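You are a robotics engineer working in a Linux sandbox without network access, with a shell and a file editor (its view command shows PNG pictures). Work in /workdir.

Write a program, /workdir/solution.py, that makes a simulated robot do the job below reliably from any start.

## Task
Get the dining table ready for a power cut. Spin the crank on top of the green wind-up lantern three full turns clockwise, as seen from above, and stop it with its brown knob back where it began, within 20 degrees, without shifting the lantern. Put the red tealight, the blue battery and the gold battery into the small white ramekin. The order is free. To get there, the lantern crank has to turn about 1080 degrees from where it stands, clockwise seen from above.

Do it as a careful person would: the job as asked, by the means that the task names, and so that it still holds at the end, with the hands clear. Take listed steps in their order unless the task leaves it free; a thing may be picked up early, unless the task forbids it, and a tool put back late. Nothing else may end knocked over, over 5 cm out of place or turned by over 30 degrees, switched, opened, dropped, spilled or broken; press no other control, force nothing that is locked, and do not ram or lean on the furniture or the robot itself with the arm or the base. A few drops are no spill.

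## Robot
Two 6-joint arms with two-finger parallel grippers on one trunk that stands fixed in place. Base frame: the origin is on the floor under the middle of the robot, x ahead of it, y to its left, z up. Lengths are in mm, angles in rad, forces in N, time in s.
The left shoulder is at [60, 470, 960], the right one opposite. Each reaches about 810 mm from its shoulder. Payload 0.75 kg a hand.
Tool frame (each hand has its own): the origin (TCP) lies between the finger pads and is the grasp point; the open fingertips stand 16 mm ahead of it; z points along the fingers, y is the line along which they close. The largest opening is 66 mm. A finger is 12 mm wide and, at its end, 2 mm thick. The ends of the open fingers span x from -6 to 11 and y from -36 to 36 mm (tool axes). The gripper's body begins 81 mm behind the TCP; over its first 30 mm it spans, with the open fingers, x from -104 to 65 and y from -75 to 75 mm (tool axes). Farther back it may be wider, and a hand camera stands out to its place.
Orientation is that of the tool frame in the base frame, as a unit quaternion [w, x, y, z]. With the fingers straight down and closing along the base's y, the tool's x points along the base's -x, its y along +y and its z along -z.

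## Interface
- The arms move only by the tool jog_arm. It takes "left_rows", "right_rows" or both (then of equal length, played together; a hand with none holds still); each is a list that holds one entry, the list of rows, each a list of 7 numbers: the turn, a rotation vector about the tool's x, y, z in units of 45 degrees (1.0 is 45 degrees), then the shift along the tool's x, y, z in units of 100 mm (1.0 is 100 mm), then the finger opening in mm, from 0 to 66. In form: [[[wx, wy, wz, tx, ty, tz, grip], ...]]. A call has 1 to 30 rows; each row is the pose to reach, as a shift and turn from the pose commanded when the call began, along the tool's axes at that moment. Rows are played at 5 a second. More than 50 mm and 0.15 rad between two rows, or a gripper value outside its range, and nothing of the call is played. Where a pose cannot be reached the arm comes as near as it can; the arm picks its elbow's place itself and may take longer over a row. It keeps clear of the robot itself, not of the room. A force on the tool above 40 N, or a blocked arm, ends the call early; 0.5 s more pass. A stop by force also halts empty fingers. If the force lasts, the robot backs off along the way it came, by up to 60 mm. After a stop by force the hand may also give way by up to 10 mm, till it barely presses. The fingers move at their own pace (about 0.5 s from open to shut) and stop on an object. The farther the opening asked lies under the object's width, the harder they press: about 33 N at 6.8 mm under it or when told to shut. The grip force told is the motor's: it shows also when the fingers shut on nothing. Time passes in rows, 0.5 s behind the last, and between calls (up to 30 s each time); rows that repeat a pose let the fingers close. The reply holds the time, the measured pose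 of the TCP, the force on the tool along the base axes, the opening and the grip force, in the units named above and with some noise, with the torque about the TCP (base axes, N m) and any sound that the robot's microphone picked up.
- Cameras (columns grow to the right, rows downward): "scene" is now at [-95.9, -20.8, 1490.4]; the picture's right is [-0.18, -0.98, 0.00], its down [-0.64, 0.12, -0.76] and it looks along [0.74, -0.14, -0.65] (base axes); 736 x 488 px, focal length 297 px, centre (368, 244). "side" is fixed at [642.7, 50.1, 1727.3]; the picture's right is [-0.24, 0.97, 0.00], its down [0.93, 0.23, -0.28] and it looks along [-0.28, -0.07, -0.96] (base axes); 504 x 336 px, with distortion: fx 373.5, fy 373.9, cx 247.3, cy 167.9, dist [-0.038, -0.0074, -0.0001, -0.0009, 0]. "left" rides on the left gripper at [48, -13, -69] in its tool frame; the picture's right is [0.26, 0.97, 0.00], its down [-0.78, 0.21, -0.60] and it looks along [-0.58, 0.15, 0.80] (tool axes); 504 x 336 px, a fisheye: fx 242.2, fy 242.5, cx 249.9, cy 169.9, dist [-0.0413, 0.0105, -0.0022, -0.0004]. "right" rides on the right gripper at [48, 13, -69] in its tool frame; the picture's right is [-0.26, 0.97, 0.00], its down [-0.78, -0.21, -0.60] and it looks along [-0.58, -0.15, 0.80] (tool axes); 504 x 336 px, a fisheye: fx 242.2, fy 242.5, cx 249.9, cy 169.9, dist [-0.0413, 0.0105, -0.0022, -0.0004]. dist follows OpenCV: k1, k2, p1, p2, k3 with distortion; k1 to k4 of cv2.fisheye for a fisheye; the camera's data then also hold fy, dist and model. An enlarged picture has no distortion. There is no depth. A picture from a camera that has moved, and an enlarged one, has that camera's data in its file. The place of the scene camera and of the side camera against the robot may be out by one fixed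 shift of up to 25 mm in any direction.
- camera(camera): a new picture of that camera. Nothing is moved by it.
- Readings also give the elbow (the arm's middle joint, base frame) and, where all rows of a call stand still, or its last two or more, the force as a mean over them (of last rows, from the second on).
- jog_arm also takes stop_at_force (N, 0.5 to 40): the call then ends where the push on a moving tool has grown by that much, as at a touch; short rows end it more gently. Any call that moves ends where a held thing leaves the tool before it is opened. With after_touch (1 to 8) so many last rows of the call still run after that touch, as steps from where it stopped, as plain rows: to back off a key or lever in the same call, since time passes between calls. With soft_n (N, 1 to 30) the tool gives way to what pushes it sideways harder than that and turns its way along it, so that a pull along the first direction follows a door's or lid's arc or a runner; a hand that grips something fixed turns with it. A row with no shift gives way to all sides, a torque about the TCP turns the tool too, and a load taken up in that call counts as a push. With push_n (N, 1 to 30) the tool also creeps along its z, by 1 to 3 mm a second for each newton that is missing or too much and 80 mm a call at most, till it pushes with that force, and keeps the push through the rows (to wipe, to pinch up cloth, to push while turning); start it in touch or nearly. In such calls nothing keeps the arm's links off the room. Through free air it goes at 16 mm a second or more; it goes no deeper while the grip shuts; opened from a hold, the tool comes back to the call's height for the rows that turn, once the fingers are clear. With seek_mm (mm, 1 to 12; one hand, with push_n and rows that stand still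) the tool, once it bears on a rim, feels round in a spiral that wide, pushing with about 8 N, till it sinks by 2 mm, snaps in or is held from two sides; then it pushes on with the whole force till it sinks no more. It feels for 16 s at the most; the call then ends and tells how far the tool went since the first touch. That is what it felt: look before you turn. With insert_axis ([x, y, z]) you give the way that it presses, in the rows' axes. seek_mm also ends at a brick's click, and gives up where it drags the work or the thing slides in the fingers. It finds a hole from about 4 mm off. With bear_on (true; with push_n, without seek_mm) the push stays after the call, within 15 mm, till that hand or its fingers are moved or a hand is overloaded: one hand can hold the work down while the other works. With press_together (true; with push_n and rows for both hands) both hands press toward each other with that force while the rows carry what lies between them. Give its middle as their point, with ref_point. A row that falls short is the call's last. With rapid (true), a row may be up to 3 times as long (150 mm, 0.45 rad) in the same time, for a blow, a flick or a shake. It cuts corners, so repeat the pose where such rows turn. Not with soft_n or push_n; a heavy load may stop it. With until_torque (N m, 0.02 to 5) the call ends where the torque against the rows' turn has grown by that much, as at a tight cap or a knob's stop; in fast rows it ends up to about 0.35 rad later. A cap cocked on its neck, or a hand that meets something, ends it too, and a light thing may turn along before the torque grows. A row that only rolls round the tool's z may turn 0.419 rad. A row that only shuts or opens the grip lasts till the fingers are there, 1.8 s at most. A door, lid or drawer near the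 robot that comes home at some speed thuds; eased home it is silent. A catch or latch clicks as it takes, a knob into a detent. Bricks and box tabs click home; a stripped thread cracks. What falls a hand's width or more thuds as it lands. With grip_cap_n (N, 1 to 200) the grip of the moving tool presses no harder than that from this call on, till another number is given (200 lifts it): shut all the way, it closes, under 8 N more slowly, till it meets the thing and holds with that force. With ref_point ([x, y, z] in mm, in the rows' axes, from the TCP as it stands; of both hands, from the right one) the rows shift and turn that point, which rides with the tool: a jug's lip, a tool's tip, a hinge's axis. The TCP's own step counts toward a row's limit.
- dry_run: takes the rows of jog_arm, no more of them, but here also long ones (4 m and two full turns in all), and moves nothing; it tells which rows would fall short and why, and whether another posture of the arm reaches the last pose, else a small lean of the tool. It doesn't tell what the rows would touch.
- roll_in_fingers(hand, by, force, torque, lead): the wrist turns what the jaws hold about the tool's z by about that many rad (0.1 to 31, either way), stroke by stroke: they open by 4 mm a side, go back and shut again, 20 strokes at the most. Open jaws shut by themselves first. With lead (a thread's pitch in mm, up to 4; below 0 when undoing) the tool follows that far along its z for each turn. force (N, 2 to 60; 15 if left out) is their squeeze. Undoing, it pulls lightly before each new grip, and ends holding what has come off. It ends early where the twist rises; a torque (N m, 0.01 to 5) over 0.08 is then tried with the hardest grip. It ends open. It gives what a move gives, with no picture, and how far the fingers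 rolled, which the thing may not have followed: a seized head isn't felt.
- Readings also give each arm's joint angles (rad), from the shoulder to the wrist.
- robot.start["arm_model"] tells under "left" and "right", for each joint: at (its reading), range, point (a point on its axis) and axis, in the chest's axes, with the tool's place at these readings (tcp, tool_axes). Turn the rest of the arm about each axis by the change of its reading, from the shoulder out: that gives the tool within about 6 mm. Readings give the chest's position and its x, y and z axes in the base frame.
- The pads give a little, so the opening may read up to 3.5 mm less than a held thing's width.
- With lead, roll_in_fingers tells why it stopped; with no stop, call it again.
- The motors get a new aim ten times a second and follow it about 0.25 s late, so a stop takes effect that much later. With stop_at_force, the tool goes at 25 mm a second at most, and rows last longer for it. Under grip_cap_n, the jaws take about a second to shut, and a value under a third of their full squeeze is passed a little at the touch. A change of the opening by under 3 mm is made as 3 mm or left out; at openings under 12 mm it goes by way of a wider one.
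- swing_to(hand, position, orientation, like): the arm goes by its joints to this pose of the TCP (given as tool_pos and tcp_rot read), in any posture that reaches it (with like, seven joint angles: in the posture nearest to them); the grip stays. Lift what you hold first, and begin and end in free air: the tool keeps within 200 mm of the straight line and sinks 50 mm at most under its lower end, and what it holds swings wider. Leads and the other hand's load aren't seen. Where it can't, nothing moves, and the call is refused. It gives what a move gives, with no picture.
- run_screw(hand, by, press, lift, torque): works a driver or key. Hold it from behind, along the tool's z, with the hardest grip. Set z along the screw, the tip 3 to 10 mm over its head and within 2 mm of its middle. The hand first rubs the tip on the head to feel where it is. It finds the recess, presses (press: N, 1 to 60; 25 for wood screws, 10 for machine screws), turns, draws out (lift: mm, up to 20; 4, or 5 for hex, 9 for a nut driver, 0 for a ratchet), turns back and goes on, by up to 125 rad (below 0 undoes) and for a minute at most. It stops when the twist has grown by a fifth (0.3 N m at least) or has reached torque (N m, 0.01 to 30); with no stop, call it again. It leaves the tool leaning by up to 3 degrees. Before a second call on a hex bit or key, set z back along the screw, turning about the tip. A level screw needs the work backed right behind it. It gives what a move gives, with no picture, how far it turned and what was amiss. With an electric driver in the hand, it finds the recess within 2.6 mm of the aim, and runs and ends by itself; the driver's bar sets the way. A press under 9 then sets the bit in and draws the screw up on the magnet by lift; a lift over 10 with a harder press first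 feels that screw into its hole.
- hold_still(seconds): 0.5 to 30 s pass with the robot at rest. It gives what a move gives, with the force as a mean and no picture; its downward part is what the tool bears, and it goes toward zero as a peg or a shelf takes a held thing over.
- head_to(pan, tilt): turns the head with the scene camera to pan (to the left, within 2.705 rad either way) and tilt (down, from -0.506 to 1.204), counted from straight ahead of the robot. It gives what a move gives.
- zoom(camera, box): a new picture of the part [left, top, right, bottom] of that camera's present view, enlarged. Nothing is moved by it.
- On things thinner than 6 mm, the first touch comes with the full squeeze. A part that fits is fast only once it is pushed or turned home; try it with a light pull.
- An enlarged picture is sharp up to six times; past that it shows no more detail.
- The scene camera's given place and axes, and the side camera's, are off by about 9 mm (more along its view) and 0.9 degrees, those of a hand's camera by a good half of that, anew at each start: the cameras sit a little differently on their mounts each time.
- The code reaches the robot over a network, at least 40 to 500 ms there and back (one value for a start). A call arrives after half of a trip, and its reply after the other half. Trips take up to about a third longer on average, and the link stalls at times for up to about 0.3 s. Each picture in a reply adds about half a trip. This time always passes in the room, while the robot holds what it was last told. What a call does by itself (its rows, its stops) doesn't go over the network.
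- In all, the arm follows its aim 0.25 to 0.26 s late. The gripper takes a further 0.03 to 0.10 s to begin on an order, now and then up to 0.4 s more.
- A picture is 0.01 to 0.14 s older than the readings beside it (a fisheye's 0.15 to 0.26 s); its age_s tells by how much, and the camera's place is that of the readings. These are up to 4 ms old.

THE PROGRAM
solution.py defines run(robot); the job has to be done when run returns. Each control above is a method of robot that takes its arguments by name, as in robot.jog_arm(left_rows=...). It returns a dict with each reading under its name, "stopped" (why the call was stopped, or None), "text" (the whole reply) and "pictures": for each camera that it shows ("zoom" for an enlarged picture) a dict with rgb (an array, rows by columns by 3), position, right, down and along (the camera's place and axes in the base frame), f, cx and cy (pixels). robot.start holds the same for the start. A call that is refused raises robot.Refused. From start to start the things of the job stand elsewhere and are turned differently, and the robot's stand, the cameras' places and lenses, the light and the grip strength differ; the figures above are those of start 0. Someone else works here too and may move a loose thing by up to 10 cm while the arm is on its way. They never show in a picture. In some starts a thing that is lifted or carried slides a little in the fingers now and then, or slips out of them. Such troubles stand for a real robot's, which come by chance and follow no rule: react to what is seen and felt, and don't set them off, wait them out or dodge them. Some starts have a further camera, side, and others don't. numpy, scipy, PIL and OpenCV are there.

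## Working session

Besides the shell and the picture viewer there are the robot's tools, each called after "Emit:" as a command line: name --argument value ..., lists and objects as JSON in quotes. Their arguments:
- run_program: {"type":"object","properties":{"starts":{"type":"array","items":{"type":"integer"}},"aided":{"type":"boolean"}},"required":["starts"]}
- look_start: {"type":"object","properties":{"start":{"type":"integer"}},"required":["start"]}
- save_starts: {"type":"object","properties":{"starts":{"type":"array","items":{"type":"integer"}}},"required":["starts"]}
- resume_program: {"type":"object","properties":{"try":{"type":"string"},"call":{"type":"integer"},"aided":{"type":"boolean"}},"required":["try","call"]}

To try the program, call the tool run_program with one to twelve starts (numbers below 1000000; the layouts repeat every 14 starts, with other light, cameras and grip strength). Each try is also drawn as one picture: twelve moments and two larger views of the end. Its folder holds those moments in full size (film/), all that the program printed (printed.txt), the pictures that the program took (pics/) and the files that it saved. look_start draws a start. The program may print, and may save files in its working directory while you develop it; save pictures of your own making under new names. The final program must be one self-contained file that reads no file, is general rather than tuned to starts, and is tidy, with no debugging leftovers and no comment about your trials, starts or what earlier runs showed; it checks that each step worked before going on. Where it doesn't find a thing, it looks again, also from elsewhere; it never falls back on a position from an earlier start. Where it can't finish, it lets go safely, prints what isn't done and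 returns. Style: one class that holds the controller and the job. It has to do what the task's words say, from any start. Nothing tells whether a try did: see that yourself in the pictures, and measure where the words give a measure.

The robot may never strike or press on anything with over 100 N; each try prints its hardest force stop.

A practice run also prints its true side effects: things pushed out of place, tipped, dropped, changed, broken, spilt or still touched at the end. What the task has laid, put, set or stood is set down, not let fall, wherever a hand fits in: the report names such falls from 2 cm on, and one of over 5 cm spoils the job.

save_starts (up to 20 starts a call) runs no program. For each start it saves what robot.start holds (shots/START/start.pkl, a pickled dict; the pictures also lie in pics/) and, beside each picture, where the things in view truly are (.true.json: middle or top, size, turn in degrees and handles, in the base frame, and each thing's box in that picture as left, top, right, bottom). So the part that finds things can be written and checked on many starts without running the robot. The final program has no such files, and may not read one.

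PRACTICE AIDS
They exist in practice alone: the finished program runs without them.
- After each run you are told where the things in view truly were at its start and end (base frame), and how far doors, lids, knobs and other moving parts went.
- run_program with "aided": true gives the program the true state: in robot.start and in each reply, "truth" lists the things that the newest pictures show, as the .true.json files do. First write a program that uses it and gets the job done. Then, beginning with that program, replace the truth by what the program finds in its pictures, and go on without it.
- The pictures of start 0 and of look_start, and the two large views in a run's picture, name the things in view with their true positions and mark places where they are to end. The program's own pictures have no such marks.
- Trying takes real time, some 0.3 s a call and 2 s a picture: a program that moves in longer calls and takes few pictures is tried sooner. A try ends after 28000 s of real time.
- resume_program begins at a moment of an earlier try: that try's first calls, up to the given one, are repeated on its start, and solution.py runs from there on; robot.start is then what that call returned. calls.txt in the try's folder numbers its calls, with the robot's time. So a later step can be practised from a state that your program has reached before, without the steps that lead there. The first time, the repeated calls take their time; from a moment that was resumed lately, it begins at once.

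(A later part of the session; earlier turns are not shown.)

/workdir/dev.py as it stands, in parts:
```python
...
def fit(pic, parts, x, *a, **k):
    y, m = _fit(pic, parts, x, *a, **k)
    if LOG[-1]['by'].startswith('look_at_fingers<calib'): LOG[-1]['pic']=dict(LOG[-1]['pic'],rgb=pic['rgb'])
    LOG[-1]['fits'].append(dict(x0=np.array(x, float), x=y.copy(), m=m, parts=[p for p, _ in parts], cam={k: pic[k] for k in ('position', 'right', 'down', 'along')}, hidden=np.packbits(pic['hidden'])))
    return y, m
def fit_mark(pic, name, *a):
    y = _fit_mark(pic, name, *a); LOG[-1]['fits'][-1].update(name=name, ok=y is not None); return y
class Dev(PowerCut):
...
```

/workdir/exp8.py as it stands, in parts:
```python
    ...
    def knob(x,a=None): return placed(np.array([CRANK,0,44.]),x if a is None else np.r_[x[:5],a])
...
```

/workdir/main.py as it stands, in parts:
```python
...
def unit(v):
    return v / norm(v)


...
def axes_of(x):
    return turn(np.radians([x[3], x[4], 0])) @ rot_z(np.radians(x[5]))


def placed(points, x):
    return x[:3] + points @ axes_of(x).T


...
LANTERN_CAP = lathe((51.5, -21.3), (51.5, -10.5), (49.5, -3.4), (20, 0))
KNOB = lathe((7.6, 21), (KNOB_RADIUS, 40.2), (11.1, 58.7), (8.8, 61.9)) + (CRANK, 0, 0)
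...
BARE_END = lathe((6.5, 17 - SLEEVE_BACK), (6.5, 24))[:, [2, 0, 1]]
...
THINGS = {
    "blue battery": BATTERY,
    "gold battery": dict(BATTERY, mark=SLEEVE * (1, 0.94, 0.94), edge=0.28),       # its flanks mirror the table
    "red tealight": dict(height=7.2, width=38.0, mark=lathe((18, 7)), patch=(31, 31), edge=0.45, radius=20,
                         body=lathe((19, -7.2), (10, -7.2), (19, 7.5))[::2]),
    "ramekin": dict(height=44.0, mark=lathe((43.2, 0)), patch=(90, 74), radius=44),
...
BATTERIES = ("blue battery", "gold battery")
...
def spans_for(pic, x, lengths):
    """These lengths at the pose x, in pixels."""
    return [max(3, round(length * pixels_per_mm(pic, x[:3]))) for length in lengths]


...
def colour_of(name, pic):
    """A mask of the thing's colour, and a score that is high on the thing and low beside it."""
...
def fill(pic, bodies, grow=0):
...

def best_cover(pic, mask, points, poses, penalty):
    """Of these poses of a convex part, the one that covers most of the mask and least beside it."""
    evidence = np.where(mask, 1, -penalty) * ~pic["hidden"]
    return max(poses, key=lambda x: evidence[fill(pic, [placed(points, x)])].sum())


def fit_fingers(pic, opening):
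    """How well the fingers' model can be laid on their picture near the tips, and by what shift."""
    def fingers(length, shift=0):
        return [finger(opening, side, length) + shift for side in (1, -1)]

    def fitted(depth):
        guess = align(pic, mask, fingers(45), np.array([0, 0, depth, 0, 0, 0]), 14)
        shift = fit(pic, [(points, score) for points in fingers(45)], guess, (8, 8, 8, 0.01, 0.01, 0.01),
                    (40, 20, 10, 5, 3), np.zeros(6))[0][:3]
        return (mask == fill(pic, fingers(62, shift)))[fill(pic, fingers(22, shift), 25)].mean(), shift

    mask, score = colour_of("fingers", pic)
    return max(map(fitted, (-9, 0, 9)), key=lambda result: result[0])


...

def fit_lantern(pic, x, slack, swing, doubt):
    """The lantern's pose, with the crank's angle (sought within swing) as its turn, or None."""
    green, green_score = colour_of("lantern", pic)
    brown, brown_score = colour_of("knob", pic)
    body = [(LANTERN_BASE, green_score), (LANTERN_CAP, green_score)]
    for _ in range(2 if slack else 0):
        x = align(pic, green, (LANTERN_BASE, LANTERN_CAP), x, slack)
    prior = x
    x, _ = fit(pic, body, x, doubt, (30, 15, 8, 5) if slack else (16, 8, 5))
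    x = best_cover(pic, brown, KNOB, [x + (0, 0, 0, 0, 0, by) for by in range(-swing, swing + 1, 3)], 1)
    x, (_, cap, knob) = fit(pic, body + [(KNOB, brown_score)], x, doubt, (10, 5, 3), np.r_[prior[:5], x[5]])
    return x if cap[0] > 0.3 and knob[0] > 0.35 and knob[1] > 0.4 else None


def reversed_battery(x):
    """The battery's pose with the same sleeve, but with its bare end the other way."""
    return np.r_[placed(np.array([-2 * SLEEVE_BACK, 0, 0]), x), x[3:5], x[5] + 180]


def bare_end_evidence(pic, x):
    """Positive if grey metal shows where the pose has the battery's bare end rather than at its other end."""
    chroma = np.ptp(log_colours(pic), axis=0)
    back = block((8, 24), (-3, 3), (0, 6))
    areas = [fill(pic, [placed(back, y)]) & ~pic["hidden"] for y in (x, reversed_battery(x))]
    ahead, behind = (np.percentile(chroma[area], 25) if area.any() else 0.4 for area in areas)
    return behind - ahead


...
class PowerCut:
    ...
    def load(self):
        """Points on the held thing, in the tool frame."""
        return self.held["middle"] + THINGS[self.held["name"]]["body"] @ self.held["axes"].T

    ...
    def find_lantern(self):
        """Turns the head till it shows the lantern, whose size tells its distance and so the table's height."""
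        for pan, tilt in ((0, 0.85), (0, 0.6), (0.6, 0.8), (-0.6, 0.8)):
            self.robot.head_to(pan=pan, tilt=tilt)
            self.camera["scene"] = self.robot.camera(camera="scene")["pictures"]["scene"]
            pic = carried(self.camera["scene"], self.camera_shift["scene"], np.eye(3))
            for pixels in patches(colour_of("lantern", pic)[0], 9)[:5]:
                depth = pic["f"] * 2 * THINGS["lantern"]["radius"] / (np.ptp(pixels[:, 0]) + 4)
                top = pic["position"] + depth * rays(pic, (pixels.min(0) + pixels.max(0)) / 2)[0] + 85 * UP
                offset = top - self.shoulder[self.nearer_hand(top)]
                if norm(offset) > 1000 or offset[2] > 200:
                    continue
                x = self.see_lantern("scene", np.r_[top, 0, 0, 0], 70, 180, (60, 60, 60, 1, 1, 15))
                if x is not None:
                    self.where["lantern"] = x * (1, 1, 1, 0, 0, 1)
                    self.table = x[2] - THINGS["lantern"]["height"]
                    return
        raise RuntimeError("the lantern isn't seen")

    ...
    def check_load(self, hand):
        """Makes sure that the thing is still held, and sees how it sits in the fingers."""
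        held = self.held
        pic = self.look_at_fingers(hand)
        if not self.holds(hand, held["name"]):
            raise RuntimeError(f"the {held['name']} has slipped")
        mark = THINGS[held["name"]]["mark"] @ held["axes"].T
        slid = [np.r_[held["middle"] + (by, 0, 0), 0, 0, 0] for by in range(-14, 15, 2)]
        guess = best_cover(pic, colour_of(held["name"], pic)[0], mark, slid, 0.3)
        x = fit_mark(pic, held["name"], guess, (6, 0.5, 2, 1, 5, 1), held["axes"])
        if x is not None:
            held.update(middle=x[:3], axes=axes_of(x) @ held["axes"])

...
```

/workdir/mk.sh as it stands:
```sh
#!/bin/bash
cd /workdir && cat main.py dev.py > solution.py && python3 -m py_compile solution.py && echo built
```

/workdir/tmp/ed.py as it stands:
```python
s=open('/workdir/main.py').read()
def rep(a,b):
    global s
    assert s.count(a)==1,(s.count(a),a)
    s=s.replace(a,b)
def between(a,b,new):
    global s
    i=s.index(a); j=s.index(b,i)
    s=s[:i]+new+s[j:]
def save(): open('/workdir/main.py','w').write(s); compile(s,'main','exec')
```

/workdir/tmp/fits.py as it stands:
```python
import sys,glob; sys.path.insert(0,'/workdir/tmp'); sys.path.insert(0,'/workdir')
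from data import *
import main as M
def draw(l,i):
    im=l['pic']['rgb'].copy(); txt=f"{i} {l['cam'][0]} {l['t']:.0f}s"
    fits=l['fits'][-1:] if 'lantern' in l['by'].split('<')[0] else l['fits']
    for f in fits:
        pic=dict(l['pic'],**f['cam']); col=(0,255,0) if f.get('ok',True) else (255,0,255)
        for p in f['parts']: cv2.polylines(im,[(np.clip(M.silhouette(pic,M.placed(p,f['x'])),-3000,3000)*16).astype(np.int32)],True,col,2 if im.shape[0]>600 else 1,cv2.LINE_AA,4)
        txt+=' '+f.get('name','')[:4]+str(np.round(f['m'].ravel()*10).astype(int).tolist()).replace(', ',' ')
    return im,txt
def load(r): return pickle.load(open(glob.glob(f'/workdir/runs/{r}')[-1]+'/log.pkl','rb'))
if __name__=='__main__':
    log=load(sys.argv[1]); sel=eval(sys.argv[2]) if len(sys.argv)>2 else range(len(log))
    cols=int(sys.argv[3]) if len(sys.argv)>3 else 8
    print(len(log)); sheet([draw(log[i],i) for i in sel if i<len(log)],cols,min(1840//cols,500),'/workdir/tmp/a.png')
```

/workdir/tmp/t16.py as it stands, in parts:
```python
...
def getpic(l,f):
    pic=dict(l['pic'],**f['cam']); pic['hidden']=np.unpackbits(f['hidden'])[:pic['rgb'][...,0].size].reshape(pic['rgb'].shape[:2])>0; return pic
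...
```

View /workdir/tmp/a.png

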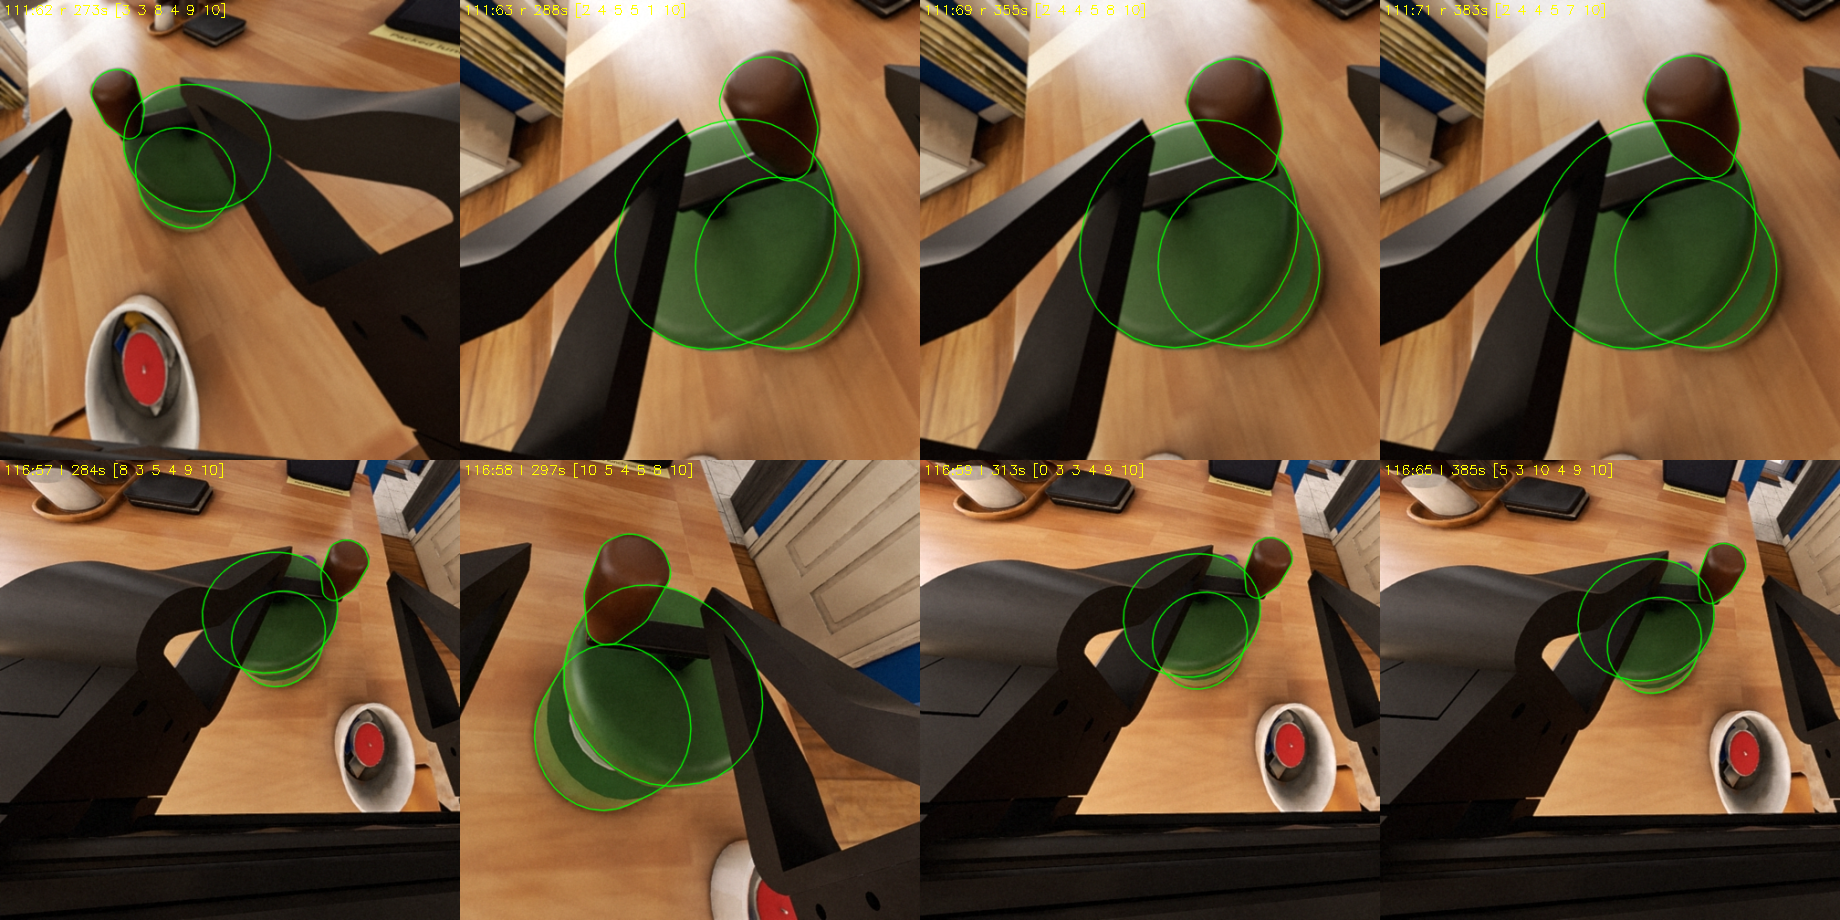

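```bash
cd /workdir/tmp && python3 - <<'EOF'
from t16 import *
A={}
for r in sorted(glob.glob('/workdir/runs/03[012]*')):
    log=pickle.load(open(r+'/log.pkl','rb'))
    for i,l in enumerate(log):
        if l['by'].startswith('see_lantern'):
            f=l['fits'][-1]; pic=getpic(l,f); x=f['x']; g=M.colour_of('lantern',pic)[0]; b=M.colour_of('knob',pic)[0]
            def sh(x):
                k=M.fill(pic,[M.placed(M.KNOB,x)]); c=M.fill(pic,[M.placed(M.LANTERN_CAP,x)])&~k; return b[k&~pic['hidden']].mean(),g[c&~pic['hidden']].mean()
            A.setdefault(l['by'].split('<')[1],[]).append((*sh(x),sh(x+(0,0,0,0,0,12))[0],sh(x-(0,0,0,0,0,12))[0],f['m'][1,0],f['m'][2,0],f['m'][2,1]))
np.set_printoptions(precision=2)
for k,v in A.items(): print(k,len(v)); print(np.nanpercentile(v,[0,2,50,100],axis=0))
EOF
```

```text
find_lantern 61
[[0.92 0.82 0.69 0.63 0.95 0.64 1.  ]
 [0.92 0.82 0.69 0.63 0.99 0.68 1.  ]
 [0.95 0.86 0.71 0.67 1.   0.86 1.  ]
 [0.97 0.87 0.84 0.75 1.   0.93 1.  ]]
measure_lantern 84
[[0.9  0.79 0.54 0.59 0.63 0.52 0.72]
 [0.92 0.8  0.55 0.61 0.68 0.56 0.76]
 [0.97 0.87 0.75 0.7  0.85 0.87 1.  ]
 [0.99 0.91 0.91 0.84 0.96 0.98 1.  ]]
wind 183
[[0.84 0.8  0.56 0.54 0.27 0.1  1.  ]
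 [0.87 0.82 0.56 0.56 0.37 0.62 1.  ]
 [0.95 0.84 0.73 0.73 0.62 0.78 1.  ]
 [0.98 0.92 0.81 0.82 1.   0.97 1.  ]]
```

```bash
cd /workdir/tmp && cat > edit14.py <<'EOF'
from ed import *
between("def best_cover(","def fit_fingers(",'''def area_of(pic, parts, x, grow=0):
    """Where the first of these convex parts shows at the pose x; the others stand in front of it."""
    first, *others = (placed(points, x) for points in parts)
    return fill(pic, [first], grow) & ~fill(pic, others) & ~pic["hidden"]


def share(mask, area):
    return mask[area].sum() / max(area.sum(), 1)


def best_cover(pic, mask, parts, poses, penalty):
    """The pose at which the first part covers most of the mask, and least beside it."""
    evidence = np.where(mask, 1, -penalty)
    return max(poses, key=lambda x: evidence[area_of(pic, parts, x)].sum())


''')
between("def fit_mark(","def fit_lantern(",'''def fit_mark(pic, name, x, doubt, axes=np.eye(3), slide=0):
    """The pose at which the thing's coloured part fits the picture, or None.
    axes: how the thing lies in that pose; slide: how far along the frame's x it is sought."""
    mask, score = colour_of(name, pic)
    parts = [THINGS[name]["mark"] @ axes.T]
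    if name in BATTERIES and unit(pic["position"] - x[:3]) @ axes_of(x) @ axes[:, 0] > 0.2:
        parts.append(BARE_END @ axes.T)
    x = best_cover(pic, mask, parts, [x + (by, 0, 0, 0, 0, 0) for by in range(-slide, slide + 1, 2)], 0.3)
    x, match = fit(pic, list(zip(parts, (score, -np.maximum(score, 0)))), x, doubt, spans_for(pic, x, (5, 2.5, 1.2, 0)))
    inner, near, far = (area_of(pic, parts, x, by) for by in (0, *spans_for(pic, x, (2, 6))))
    coloured = share(mask, inner) > 0.4 and share(mask, far & ~near) < 0.15
    return x if coloured and match[0, 0] > THINGS[name]["edge"] and match[:, 1].max() > 0.35 else None


''')
rep("best_cover(pic, brown, KNOB, [","best_cover(pic, brown, [KNOB], [")
rep('''    return x if cap[0] > 0.3 and knob[0] > 0.35 and knob[1] > 0.4 else None
''','''    coloured = share(brown, area_of(pic, [KNOB], x)) > 0.72 and share(green, area_of(pic, [LANTERN_CAP, KNOB], x)) > 0.6
    return x if coloured and cap[0] > 0.15 and knob[1] > 0.4 else None
''')
between('''        mark = THINGS[held["name"]]["mark"] @ held["axes"].T
''','''        if x is not None:
            held.update(''','''        x = fit_mark(pic, held["name"], np.r_[held["middle"], 0, 0, 0], (6, 0.5, 2, 1, 5, 1), held["axes"], slide=14)
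''')
rep('''    areas = [fill(pic, [placed(back, y)]) & ~pic["hidden"] for y in (x, reversed_battery(x))]
''','''    areas = [area_of(pic, [back], y) for y in (x, reversed_battery(x))]
''')
save()
EOF
python3 edit14.py; sed -i 's/def fit_mark(pic, name, \*a):/def fit_mark(pic, name, *a, **k):/; s/_fit_mark(pic, name, \*a)/_fit_mark(pic, name, *a, **k)/' ../dev.py; cat > t21.py <<'EOF'
from t16 import *
def job(r):
    log=pickle.load(open(r+'/log.pkl','rb')); out=[]
    for i,l in enumerate(log):
        if 'check_load' in l['by'] and l['fits']:
            f=l['fits'][0]; name=f['name']; pic=getpic(l,f); axes=np.linalg.lstsq(M.THINGS[name]['mark'],f['parts'][0],rcond=None)[0].T; row=[]
            for d in (2,10,-8):
                y=M.fit_mark(pic,name,np.r_[d,f['x0'][1:]],(6,.5,2,1,5,1),axes,14); row.append(np.nan if y is None else y[0])
            out.append((name[:4],r[-8:]+f':{i}',row))
    return out
if __name__=='__main__':
    with Pool(2) as p: R=sum(p.map(job,sorted(glob.glob('/workdir/runs/03[12]*')),1),[])
    for n in ('blue','gold','red '): print(n,' '.join('%.0f'%r[0]+('' if np.ptp(r)<1 else str(np.round(r))+i) for m,i,r in R if m==n))
EOF
python3 t21.py
```

```text
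blue 3 5 4 1 6 3 3 6 3 2 4 3 2 1 5 4 3 2
gold 5 -0 1 3 7 3 3 0 1 4 6 4 2 6 0 4 1 2 2
red  4 1 2 3 4 2 3 2 4 2 2 5 5 5 2 4 -0 3
```

```bash
cd /workdir && grep -A1 -h -E "left the tool|slipped|missed" runs/0[23]*/printed.txt | cut -c1-220 | sed 's/the commanded pose is now the measured one//' | head -50; grep -l -E "left the tool|slipped" runs/0*/printed.txt; ./mk.sh
```

```text
blue r d [-1,4,-1] looks 2 tilt [0,0] Trouble: the right arm stopped: stopped in row 6 (right hand): the held thing left the tool; 
blue r d [0,4,-1] looks 2 tilt [0,0] w12 mid [4,1,7] rel [6,2,5] tilt [0,-7] in [5,3,6,129]
gold l d [2,0,1] looks 2 tilt [-5,-16] Trouble: the left arm stopped: stopped in row 7 (left hand): the held thing left the tool; 
gold l d [12,-5,4] looks 6 tilt [-5,0] Trouble: the fingers missed the gold battery
gold l d [2,1,0] looks 2 tilt [-9,-24] w13 mid [2,0,14] rel [-8,-3,16] tilt [-15,7] in [8,5,2,128] [-10,-12,0,135]
--
gold l d [21,2,6] looks 2 tilt [-5,0] Trouble: the left arm stopped: stopped in row 5 (left hand): the held thing left the tool; 
gold l d [24,-1,-14] looks 3 tilt [-15,-4] Trouble: the left arm stopped: stopped in row 1 (left hand): the force on the tool passed its limit at 40 N (the readings are from after the stop); the commanded pose is now the
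--
blue r n2 [0,0] td0 F[-20,-12,6] Trouble: the right arm stopped: stopped in row 7 (right hand): the held thing left the tool; 
w0 rel [77,-154,53] [0,0] blue r n2 [0,0] td0 F[12,8,14] w12 rel [8,-4,2] [0,-7] in [10,-3,0,70]
red  l n2 [-10,0] td-2 F[-8,7,6] Trouble: the left arm stopped: stopped in row 10 (left hand): the held thing left the tool; 
w0 rel [37,29,121] [-22,-2] in [10,-4,0,69]
--
blue r n2 [-5,4] td2 F[14,5,11] Trouble: the right arm stopped: stopped in row 4 (right hand): the held thing left the tool; 
w0 rel [184,-219,40] [-5,5] blue r n2 [-5,4] td1 F[6,2,9] w13 rel [4,4,3] [0,7] in [-13,-11,0,493] [2,5,0,500]
runs/015_start1/printed.txt
runs/026_start11/printed.txt
runs/026_start3/printed.txt
runs/030_start3/printed.txt
runs/031_start100/printed.txt
built
```

Emit:
run_program --starts '[117,118,119,120,121,122,123,124,125,126,127,128]' --aided true

```text
start 117: the program ran to its end; ended at 414 s after 225 calls; force stops 1, the hardest at 40 N; side effects: none; picture: runs/033_start117/film.png
truly, at the start (base frame, mm): lantern crank middle [551.0, -1.0, 944.0], turned to 0.0 degrees (shut 0.0, open 360.0); tealight middle [489.0, 113.0, 767.0], turned 176.0 degrees; ramekin top [403.0, 21.0, 764.0], turned -135.0 degrees; rechargeable battery middle [540.0, -199.0, 767.0], turned -82.0 degrees; rechargeable battery middle [502.0, 195.0, 767.0], turned -94.0 degrees; ramekin middle [403.0, 21.0, 783.0], turned -135.0 degrees; wind-up lantern middle [573.0, 21.0, 835.0], turned -135.0 degrees
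truly, at the end (base frame, mm): lantern crank middle [550.0, -1.0, 944.0], turned to 1079.9 degrees (shut 0.0, open 360.0); tealight middle [401.0, 25.0, 785.0], turned 154.0 degrees; ramekin top [402.0, 22.0, 764.0], turned -134.0 degrees; rechargeable battery middle [411.0, 28.0, 771.0], turned -59.0 degrees; rechargeable battery middle [397.0, 18.0, 771.0], turned -60.0 degrees
truly, parts that move: lantern crank turns from 0 (shut) to 360 (open) degrees: 0 at the start, 0 to 1079.9 on the way, 1079.9 at the end; wallet flap turns from 0 (shut) to 175 (open) degrees: -0 at the start, -0 to -0 on the way, -0 at the end; salt mill top turns from 0 (shut) to 360 (open) degrees: 0 at the start, 0 to 0 on the way, 0 at the end
table [762,762,762]
blue r n2 [-5,0] td1 F[5,2,11] w13 rel [9,4,4] [-10,-14] in [8,5,0,301]
gold l n2 [0,0] td1 F[-2,1,11] Trouble: the left arm stopped: stopped in row 4 (left hand): the held thing left the tool; the commanded pose is now the measured one
w0 rel [102,168,35] [-1,1] gold l n2 [-5,0] td5 F[21,-12,-8] w12 rel [-6,-2,6] [-5,0] in [10,6,0,661] [-4,-4,0,300]
red  l n2 [-15,-7] td2 F[6,-8,9] w36 rel [2,4,14] [-14,1] in [10,6,0,661] [-4,-4,0,300] [-3,5,18,52]
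0 182 369 539 726 900 (1082)
Done.

start 118: the program ran to its end; ended at 338 s after 203 calls; force stops 0; side effects: none; picture: runs/033_start118/film.png
truly, at the start (base frame, mm): lantern crank middle [551.0, -71.0, 944.0], turned to 0.0 degrees (shut 0.0, open 360.0); tealight middle [597.0, 109.0, 767.0], turned 118.0 degrees; ramekin top [403.0, -49.0, 764.0], turned -135.0 degrees; rechargeable battery middle [552.0, -160.0, 767.0], turned 153.0 degrees; rechargeable battery middle [535.0, 190.0, 767.0], turned -132.0 degrees; ramekin middle [403.0, -49.0, 783.0], turned -135.0 degrees; wind-up lantern middle [573.0, -49.0, 835.0], turned -135.0 degrees
truly, at the end (base frame, mm): lantern crank middle [550.0, -71.0, 944.0], turned to 1080.9 degrees (shut 0.0, open 360.0); tealight middle [402.0, -48.0, 785.0], turned 78.0 degrees; ramekin top [403.0, -49.0, 764.0], turned -135.0 degrees; rechargeable battery middle [398.0, -39.0, 771.0], turned 22.0 degrees; rechargeable battery middle [405.0, -58.0, 771.0], turned -159.0 degrees
truly, parts that move: lantern crank turns from 0 (shut) to 360 (open) degrees: 0 at the start, 0 to 1080.9 on the way, 1080.9 at the end; wallet flap turns from 0 (shut) to 175 (open) degrees: -0 at the start, -0 to -0 on the way, -0 at the end; salt mill top turns from 0 (shut) to 360 (open) degrees: 0 at the start, 0 to 0 on the way, 0 at the end
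table [760,761,758]
gold l n2 [-10,0] td-1 F[-8,4,8] w13 rel [1,-9,4] [-5,-14] in [0,-7,0,200]
blue r n2 [9,20] td-0 F[19,7,9] w12 rel [-4,8,7] [0,-7] in [2,-10,0,562] [-5,9,0,383]
red  l n2 [-20,0] td-1 F[-3,2,8] w36 rel [0,1,24] [-20,0] in [2,-10,0,562] [-5,9,0,383] [-4,6,24,29]
0 108 281 466 639 827 1001 1073 (1083)
Done.

start 119: the program ran to its end; ended at 356 s after 217 calls; force stops 0; side effects: none; picture: runs/033_start119/film.png
truly, at the start (base frame, mm): lantern crank middle [551.0, -1.0, 944.0], turned to 0.0 degrees (shut 0.0, open 360.0); tealight middle [581.0, 153.0, 767.0], turned -126.0 degrees; ramekin top [403.0, 21.0, 764.0], turned -135.0 degrees; rechargeable battery middle [465.0, -129.0, 767.0], turned 102.0 degrees; rechargeable battery middle [444.0, 84.0, 767.0], turned -29.0 degrees; ramekin middle [403.0, 21.0, 783.0], turned -135.0 degrees; wind-up lantern middle [573.0, 21.0, 835.0], turned -135.0 degrees
truly, at the end (base frame, mm): lantern crank middle [553.0, -2.0, 944.0], turned to 1074.2 degrees (shut 0.0, open 360.0); tealight middle [399.0, 25.0, 785.0], turned -153.0 degrees; ramekin top [402.0, 21.0, 764.0], turned -136.0 degrees; rechargeable battery middle [414.0, 23.0, 771.0], turned 104.0 degrees; rechargeable battery middle [389.0, 20.0, 771.0], turned -77.0 degrees
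truly, parts that move: lantern crank turns from 0 (shut) to 360 (open) degrees: 0 at the start, 0 to 1074.2 on the way, 1074.2 at the end; salt mill top turns from 0 (shut) to 360 (open) degrees: 0 at the start, 0 to 0 on the way, 0 at the end; lunch bag flap turns from 0 (shut) to 140 (open) degrees: -0 at the start, -0 to -0 on the way, -0 at the end; wallet flap turns from 0 (shut) to 175 (open) degrees: -0 at the start, -0 to -0 on the way, -0 at the end
table [764,767,761]
blue r n2 [-5,0] td-1 F[8,5,12] w13 rel [8,2,3] [-4,-14] in [8,3,0,470]
Trouble: the gold battery isn't where it was
gold l n2 [-15,0] td1 F[-6,6,6] w13 rel [-11,-3,5] [-10,-7] in [12,2,0,829] [-12,-4,0,287]
red  l n2 [-20,0] td-1 F[8,-2,10] w36 rel [-1,1,20] [-10,0] in [12,2,0,829] [-12,-4,0,287] [-6,5,21,-165]
-0 184 362 544 722 904 1074 (1074)
Done.

start 120: the program ran to its end; ended at 366 s after 208 calls; force stops 0; side effects: none; picture: runs/033_start120/film.png
truly, at the start (base frame, mm): lantern crank middle [551.0, -71.0, 944.0], turned to 0.0 degrees (shut 0.0, open 360.0); tealight middle [525.0, 94.0, 767.0], turned -131.0 degrees; ramekin top [403.0, -49.0, 764.0], turned -135.0 degrees; rechargeable battery middle [622.0, -249.0, 767.0], turned -149.0 degrees; rechargeable battery middle [459.0, 104.0, 767.0], turned -152.0 degrees; ramekin middle [403.0, -49.0, 783.0], turned -135.0 degrees; wind-up lantern middle [573.0, -49.0, 835.0], turned -135.0 degrees
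truly, at the end (base frame, mm): lantern crank middle [551.0, -73.0, 944.0], turned to 1076.9 degrees (shut 0.0, open 360.0); tealight middle [402.0, -49.0, 785.0], turned -162.0 degrees; ramekin top [403.0, -49.0, 764.0], turned -135.0 degrees; rechargeable battery middle [390.0, -47.0, 771.0], turned -103.0 degrees; rechargeable battery middle [417.0, -54.0, 771.0], turned 70.0 degrees
truly, parts that move: lantern crank turns from 0 (shut) to 360 (open) degrees: 0 at the start, 0 to 1076.9 on the way, 1076.9 at the end; wallet flap turns from 0 (shut) to 175 (open) degrees: -0 at the start, -0 to -0 on the way, -0 at the end; lunch bag flap turns from 0 (shut) to 140 (open) degrees: -0 at the start, -0 to -0 on the way, -0 at the end; lunch bag strap turns from 0 (shut) to 90 (open) degrees: -8 at the start, -8 to -8 on the way, -8 at the end; salt mill top turns from 0 (shut) to 360 (open) degrees: 0 at the start, 0 to 0 on the way, 0 at the end
table [759,759,759]
gold l n2 [-10,0] td-1 F[-3,3,7] w12 rel [9,-3,6] [-10,14] in [14,-3,0,430]
blue r n2 [-10,-4] td0 F[-11,-5,10] w12 rel [-10,1,2] [-5,14] in [13,-4,0,787] [-15,2,0,-107]
red  l n2 [-10,0] td-2 F[2,0,5] w36 rel [0,-1,23] [-15,0] in [13,-4,0,787] [-14,0,0,256] [-3,4,23,35]
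0 104 288 461 649 822 1008 (1079)
Done.

start 121: the program ran to its end; ended at 369 s after 222 calls; force stops 0; side effects: none; picture: runs/033_start121/film.png
truly, at the start (base frame, mm): lantern crank middle [586.0, 35.0, 944.0], turned to 0.0 degrees (shut 0.0, open 360.0); tealight middle [595.0, 235.0, 767.0], turned 70.0 degrees; ramekin top [438.0, 57.0, 764.0], turned -135.0 degrees; rechargeable battery middle [514.0, -66.0, 767.0], turned 175.0 degrees; rechargeable battery middle [487.0, 168.0, 767.0], turned -156.0 degrees; ramekin middle [438.0, 57.0, 783.0], turned -135.0 degrees; wind-up lantern middle [608.0, 57.0, 835.0], turned -135.0 degrees
truly, at the end (base frame, mm): lantern crank middle [587.0, 34.0, 944.0], turned to 1076.6 degrees (shut 0.0, open 360.0); tealight middle [452.0, 49.0, 785.0], turned 52.0 degrees; ramekin top [440.0, 55.0, 764.0], turned -133.0 degrees; rechargeable battery middle [456.0, 55.0, 771.0], turned -92.0 degrees; rechargeable battery middle [435.0, 52.0, 771.0], turned 99.0 degrees
truly, parts that move: lantern crank turns from 0 (shut) to 360 (open) degrees: 0 at the start, 0 to 1076.6 on the way, 1076.6 at the end; salt mill top turns from 0 (shut) to 360 (open) degrees: 0 at the start, 0 to 0 on the way, 0 at the end; wallet flap turns from 0 (shut) to 175 (open) degrees: -0 at the start, -0 to -0 on the way, -0 at the end
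table [764,764,764]
blue r n2 [-20,4] td1 F[1,3,8] w13 rel [13,-2,8] [-19,-14] in [12,-2,0,271]
gold l n4 [0,0] td-3 F[1,-2,14] w12 rel [-4,0,9] [-5,-7] in [16,-4,0,619] [-5,-2,0,450]
Trouble: the red tealight isn't where it was
red  l n2 [-30,0] td5 F[-20,7,4] w35 rel [6,-6,20] [-25,0] in [16,-4,0,619] [-4,-3,0,816] [11,-6,19,51]
-0 184 361 541 722 902 (1078)
Done.

start 122: the program ran to its end; ended at 399 s after 220 calls; force stops 0; side effects: none; picture: runs/033_start122/film.png
truly, at the start (base frame, mm): lantern crank middle [586.0, -107.0, 944.0], turned to 0.0 degrees (shut 0.0, open 360.0); tealight middle [609.0, 131.0, 767.0], turned 51.0 degrees; ramekin top [438.0, -85.0, 764.0], turned -135.0 degrees; rechargeable battery middle [552.0, -204.0, 767.0], turned 35.0 degrees; rechargeable battery middle [457.0, 27.0, 767.0], turned 115.0 degrees; ramekin middle [438.0, -85.0, 783.0], turned -135.0 degrees; wind-up lantern middle [608.0, -85.0, 835.0], turned -135.0 degrees
truly, at the end (base frame, mm): lantern crank middle [585.0, -106.0, 944.0], turned to 1082.8 degrees (shut 0.0, open 360.0); tealight middle [434.0, -86.0, 785.0], turned 19.0 degrees; ramekin top [439.0, -85.0, 764.0], turned -135.0 degrees; rechargeable battery middle [425.0, -82.0, 771.0], turned 65.0 degrees; rechargeable battery middle [443.0, -94.0, 771.0], turned 61.0 degrees; ramekin middle [439.0, -85.0, 783.0], turned -135.0 degrees
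truly, parts that move: lantern crank turns from 0 (shut) to 360 (open) degrees: 0 at the start, 0 to 1082.8 on the way, 1082.8 at the end; lunch bag flap turns from 0 (shut) to 140 (open) degrees: -0 at the start, -0 to -0 on the way, -0 at the end; salt mill top turns from 0 (shut) to 360 (open) degrees: 0 at the start, 0 to 0 on the way, 0 at the end; wallet flap turns from 0 (shut) to 175 (open) degrees: -0 at the start, -0 to -0 on the way, -0 at the end
table [762,759,766]
blue r n2 [10,-4] td-1 F[-3,0,4] w13 rel [-8,3,6] [5,-7] in [-7,0,0,429]
gold r n2 [-5,-12] td2 F[13,18,6] w13 rel [8,-8,8] [-10,-7] in [-12,4,0,783] [5,-10,0,418]
Trouble: the red tealight isn't where it was
red  l n2 [-40,0] td1 F[-22,16,9] w36 rel [-3,-3,26] [-34,-7] in [-12,4,0,783] [5,-10,0,418] [-12,8,29,102]
0 111 290 469 649 834 1009 1074 (1085)
Done.

start 123: the program ran to its end; ended at 350 s after 223 calls; force stops 0; side effects: none; picture: runs/033_start123/film.png
truly, at the start (base frame, mm): lantern crank middle [586.0, -36.0, 944.0], turned to 0.0 degrees (shut 0.0, open 360.0); tealight middle [537.0, 152.0, 767.0], turned 61.0 degrees; ramekin top [438.0, -14.0, 764.0], turned -135.0 degrees; rechargeable battery middle [540.0, -173.0, 767.0], turned 108.0 degrees; rechargeable battery middle [554.0, 87.0, 767.0], turned -161.0 degrees; ramekin middle [438.0, -14.0, 783.0], turned -135.0 degrees; wind-up lantern middle [608.0, -14.0, 835.0], turned -135.0 degrees
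truly, at the end (base frame, mm): lantern crank middle [588.0, -38.0, 944.0], turned to 1074.6 degrees (shut 0.0, open 360.0); tealight middle [442.0, -15.0, 785.0], turned 46.0 degrees; ramekin top [438.0, -14.0, 764.0], turned -135.0 degrees; rechargeable battery middle [444.0, -2.0, 771.0], turned 147.0 degrees; rechargeable battery middle [430.0, -23.0, 771.0], turned 154.0 degrees
truly, parts that move: lantern crank turns from 0 (shut) to 360 (open) degrees: 0 at the start, 0 to 1074.6 on the way, 1074.6 at the end; wallet flap turns from 0 (shut) to 175 (open) degrees: -0 at the start, -0 to -0 on the way, -0 at the end; salt mill top turns from 0 (shut) to 360 (open) degrees: 0 at the start, 0 to 0 on the way, 0 at the end
table [761,761,762]
gold l n2 [-24,-16] td3 F[8,-9,6] w13 rel [-6,-8,8] [-14,-14] in [-8,-8,0,512]
blue r n2 [-5,0] td-2 F[-1,-1,10] Trouble: the right arm stopped: stopped in row 4 (right hand): the held thing left the tool; the commanded pose is now the measured one
w0 rel [106,-155,34] [-5,-1] blue r n2 [-5,0] td-2 F[-21,-12,8] w13 rel [6,10,11] [0,-14] in [-8,-9,0,874] [5,12,0,507]
red  l n2 [-10,0] td0 F[-6,4,6] w36 rel [1,1,23] [-15,0] in [-8,-9,0,874] [5,12,0,507] [0,2,23,65]
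-0 107 274 473 633 831 993 (1076)
Done.

start 124: the program ran to its end; ended at 368 s after 219 calls; force stops 0; side effects: none; picture: runs/033_start124/film.png
truly, at the start (base frame, mm): lantern crank middle [586.0, -107.0, 944.0], turned to 0.0 degrees (shut 0.0, open 360.0); tealight middle [549.0, 120.0, 767.0], turned 123.0 degrees; ramekin top [438.0, -85.0, 764.0], turned -135.0 degrees; rechargeable battery middle [619.0, -195.0, 767.0], turned 44.0 degrees; rechargeable battery middle [515.0, -11.0, 767.0], turned -44.0 degrees; ramekin middle [438.0, -85.0, 783.0], turned -135.0 degrees; wind-up lantern middle [608.0, -85.0, 835.0], turned -135.0 degrees; tealight middle [700.0, -205.0, 767.0], turned -135.0 degrees
truly, at the end (base frame, mm): lantern crank middle [587.0, -109.0, 944.0], turned to 1076.5 degrees (shut 0.0, open 360.0); tealight middle [447.0, -84.0, 785.0], turned 97.0 degrees; ramekin top [439.0, -84.0, 764.0], turned -135.0 degrees; rechargeable battery middle [435.0, -81.0, 771.0], turned 91.0 degrees; rechargeable battery middle [456.0, -84.0, 771.0], turned -89.0 degrees
truly, parts that move: lantern crank turns from 0 (shut) to 360 (open) degrees: 0 at the start, 0 to 1076.5 on the way, 1076.5 at the end; wallet flap turns from 0 (shut) to 175 (open) degrees: -0 at the start, -0 to -0 on the way, -0 at the end; salt mill top turns from 0 (shut) to 360 (open) degrees: 0 at the start, 0 to 0 on the way, 0 at the end
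table [760,760,760]
Trouble: the gold battery isn't where it was
gold l n2 [-30,0] td-3 F[14,-10,7] w12 rel [13,1,16] [-24,14] in [17,1,0,271]
blue r n2 [-25,8] td-1 F[-1,-1,6] w13 rel [-4,2,6] [-15,7] in [16,-1,0,632] [-4,4,0,91]
red  l n2 [-25,0] td-1 F[7,-7,6] w37 rel [6,0,28] [-30,7] in [16,-1,0,632] [-4,2,0,90] [1,6,28,62]
-0 119 281 480 642 841 1000 (1079)
Done.

start 125: the program ran to its end; ended at 365 s after 198 calls; force stops 0; side effects: none; picture: runs/033_start125/film.png
truly, at the start (base frame, mm): lantern crank middle [586.0, -36.0, 944.0], turned to 0.0 degrees (shut 0.0, open 360.0); tealight middle [679.0, 204.0, 767.0], turned -90.0 degrees; ramekin top [438.0, -14.0, 764.0], turned -135.0 degrees; rechargeable battery middle [574.0, -218.0, 767.0], turned -80.0 degrees; rechargeable battery middle [453.0, 95.0, 767.0], turned -69.0 degrees; ramekin middle [438.0, -14.0, 783.0], turned -135.0 degrees; wind-up lantern middle [608.0, -14.0, 835.0], turned -135.0 degrees
truly, at the end (base frame, mm): lantern crank middle [588.0, -38.0, 944.0], turned to 1073.7 degrees (shut 0.0, open 360.0); tealight middle [438.0, -15.0, 785.0], turned -85.0 degrees; ramekin top [438.0, -14.0, 764.0], turned -135.0 degrees; rechargeable battery middle [430.0, -11.0, 771.0], turned -111.0 degrees; rechargeable battery middle [450.0, -15.0, 771.0], turned -109.0 degrees
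truly, parts that move: lantern crank turns from 0 (shut) to 360 (open) degrees: 0 at the start, 0 to 1073.7 on the way, 1073.7 at the end; salt mill top turns from 0 (shut) to 360 (open) degrees: 0 at the start, 0 to 0 on the way, 0 at the end; wallet flap turns from 0 (shut) to 175 (open) degrees: -0 at the start, -0 to -0 on the way, -0 at the end
table [762,760,764]
gold l n2 [-10,0] td-1 F[-15,16,3] w13 rel [10,-1,4] [-10,14] in [9,-2,0,250]
blue r n2 [-5,0] td-0 F[10,4,11] w13 rel [-9,2,10] [-9,7] in [12,-3,0,251] [-8,2,0,-110]
red  l n2 [-35,0] td2 F[26,-12,-9] w37 rel [4,-1,25] [-25,0] in [12,-3,0,251] [-8,2,0,-110] [-3,1,23,84]
-0 107 278 468 639 830 998 (1076)
Done.

start 126: the program ran to its end; ended at 366 s after 202 calls; force stops 0; side effects: none; picture: runs/033_start126/film.png
truly, at the start (base frame, mm): lantern crank middle [586.0, -107.0, 944.0], turned to 0.0 degrees (shut 0.0, open 360.0); tealight middle [647.0, 199.0, 767.0], turned 102.0 degrees; ramekin top [438.0, -85.0, 764.0], turned -135.0 degrees; rechargeable battery middle [531.0, -230.0, 767.0], turned 134.0 degrees; rechargeable battery middle [555.0, 153.0, 767.0], turned 115.0 degrees; ramekin middle [438.0, -85.0, 783.0], turned -135.0 degrees; wind-up lantern middle [608.0, -85.0, 835.0], turned -135.0 degrees
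truly, at the end (base frame, mm): lantern crank middle [586.0, -107.0, 944.0], turned to 1080.5 degrees (shut 0.0, open 360.0); tealight middle [452.0, -83.0, 786.0], turned 62.0 degrees; ramekin top [441.0, -85.0, 764.0], turned -137.0 degrees; rechargeable battery middle [434.0, -85.0, 771.0], turned 89.0 degrees; rechargeable battery middle [457.0, -83.0, 771.0], turned 94.0 degrees
truly, parts that move: lantern crank turns from 0 (shut) to 360 (open) degrees: 0 at the start, 0 to 1080.5 on the way, 1080.5 at the end; lunch bag flap turns from 0 (shut) to 140 (open) degrees: -0 at the start, -0 to -0 on the way, -0 at the end; wallet flap turns from 0 (shut) to 175 (open) degrees: -0 at the start, -0 to -0 on the way, -0 at the end; salt mill top turns from 0 (shut) to 360 (open) degrees: 0 at the start, 0 to 0 on the way, 0 at the end
table [761,759,762]
gold l n2 [-20,0] td-0 F[-2,1,8] w12 rel [12,0,14] [-24,14] in [15,3,0,94]
blue r n2 [0,0] td-1 F[12,5,11] w12 rel [-6,0,3] [5,-7] in [17,2,0,455] [-7,1,0,450]
red  l n2 [-25,0] td0 F[-16,6,3] w36 rel [6,1,29] [-30,7] in [17,2,0,455] [-7,0,0,89] [4,9,29,157]
-0 105 292 466 653 826 1015 1070 (1082)
Done.

start 127: the program ran to its end; ended at 350 s after 200 calls; force stops 0; side effects: none; picture: runs/033_start127/film.png
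truly, at the start (base frame, mm): lantern crank middle [586.0, -36.0, 944.0], turned to 0.0 degrees (shut 0.0, open 360.0); tealight middle [648.0, 118.0, 767.0], turned 156.0 degrees; ramekin top [438.0, -14.0, 764.0], turned -135.0 degrees; rechargeable battery middle [534.0, -118.0, 767.0], turned -74.0 degrees; rechargeable battery middle [424.0, 67.0, 767.0], turned 54.0 degrees; ramekin middle [438.0, -14.0, 783.0], turned -135.0 degrees; wind-up lantern middle [608.0, -14.0, 835.0], turned -135.0 degrees
truly, at the end (base frame, mm): lantern crank middle [585.0, -35.0, 944.0], turned to 1081.1 degrees (shut 0.0, open 360.0); tealight middle [442.0, -17.0, 785.0], turned 168.0 degrees; ramekin top [439.0, -15.0, 764.0], turned -134.0 degrees; rechargeable battery middle [432.0, -11.0, 771.0], turned -107.0 degrees; rechargeable battery middle [453.0, -18.0, 771.0], turned 73.0 degrees
truly, parts that move: lantern crank turns from 0 (shut) to 360 (open) degrees: 0 at the start, 0 to 1081.1 on the way, 1081.1 at the end; salt mill top turns from 0 (shut) to 360 (open) degrees: 0 at the start, 0 to 0 on the way, 0 at the end; lunch bag flap turns from 0 (shut) to 140 (open) degrees: -0 at the start, -0 to -0 on the way, -0 at the end; wallet flap turns from 0 (shut) to 175 (open) degrees: -0 at the start, -0 to -0 on the way, -0 at the end
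table [756,756,755]
gold l n2 [-15,4] td0 F[9,-9,10] w12 rel [10,-2,4] [-5,14] in [13,-3,0,430]
blue r n2 [-20,-4] td5 F[12,4,8] w13 rel [-8,3,5] [-15,14] in [13,-2,0,792] [-9,4,0,-107]
red  l n2 [-30,0] td-0 F[29,-17,-7] w37 rel [3,0,21] [-15,0] in [13,-2,0,792] [-9,3,0,251] [1,1,21,79]
-0 110 286 470 646 831 1006 1071 (1083)
Done.

start 128: the program ran to its end; ended at 334 s after 217 calls; force stops 0; side effects: none; picture: runs/033_start128/film.png
truly, at the start (base frame, mm): lantern crank middle [586.0, -36.0, 944.0], turned to 0.0 degrees (shut 0.0, open 360.0); tealight middle [650.0, 275.0, 767.0], turned 149.0 degrees; ramekin top [438.0, -14.0, 764.0], turned -135.0 degrees; rechargeable battery middle [617.0, -240.0, 767.0], turned 154.0 degrees; rechargeable battery middle [545.0, 81.0, 767.0], turned -158.0 degrees; ramekin middle [438.0, -14.0, 783.0], turned -135.0 degrees
truly, at the end (base frame, mm): lantern crank middle [587.0, -38.0, 944.0], turned to 1075.5 degrees (shut 0.0, open 360.0); tealight middle [440.0, -16.0, 785.0], turned 99.0 degrees; ramekin top [438.0, -14.0, 764.0], turned -135.0 degrees; rechargeable battery middle [428.0, -13.0, 771.0], turned -108.0 degrees; rechargeable battery middle [451.0, -17.0, 771.0], turned -116.0 degrees
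truly, parts that move: lantern crank turns from 0 (shut) to 360 (open) degrees: 0 at the start, 0 to 1075.5 on the way, 1075.5 at the end; lunch bag flap turns from 0 (shut) to 140 (open) degrees: -0 at the start, -0 to -0 on the way, -0 at the end; wallet flap turns from 0 (shut) to 175 (open) degrees: -0 at the start, -0 to -0 on the way, -0 at the end; salt mill top turns from 0 (shut) to 360 (open) degrees: 0 at the start, 0 to 0 on the way, 0 at the end
table [757,758,757]
Trouble: the gold battery isn't where it was
gold l n2 [-5,12] td0 F[8,-7,7] w13 rel [9,-3,6] [-5,14] in [11,-3,0,243]
blue r n2 [-10,4] td1 F[-16,-6,8] w13 rel [-9,1,4] [-5,7] in [11,-5,0,243] [-11,0,0,-109]
red  l n2 [-15,0] td-1 F[6,-2,7] w36 rel [2,-2,20] [-14,0] in [11,-5,0,243] [-12,1,0,251] [0,0,20,10]
-0 111 281 471 641 835 1002 (1079)
Done.
```

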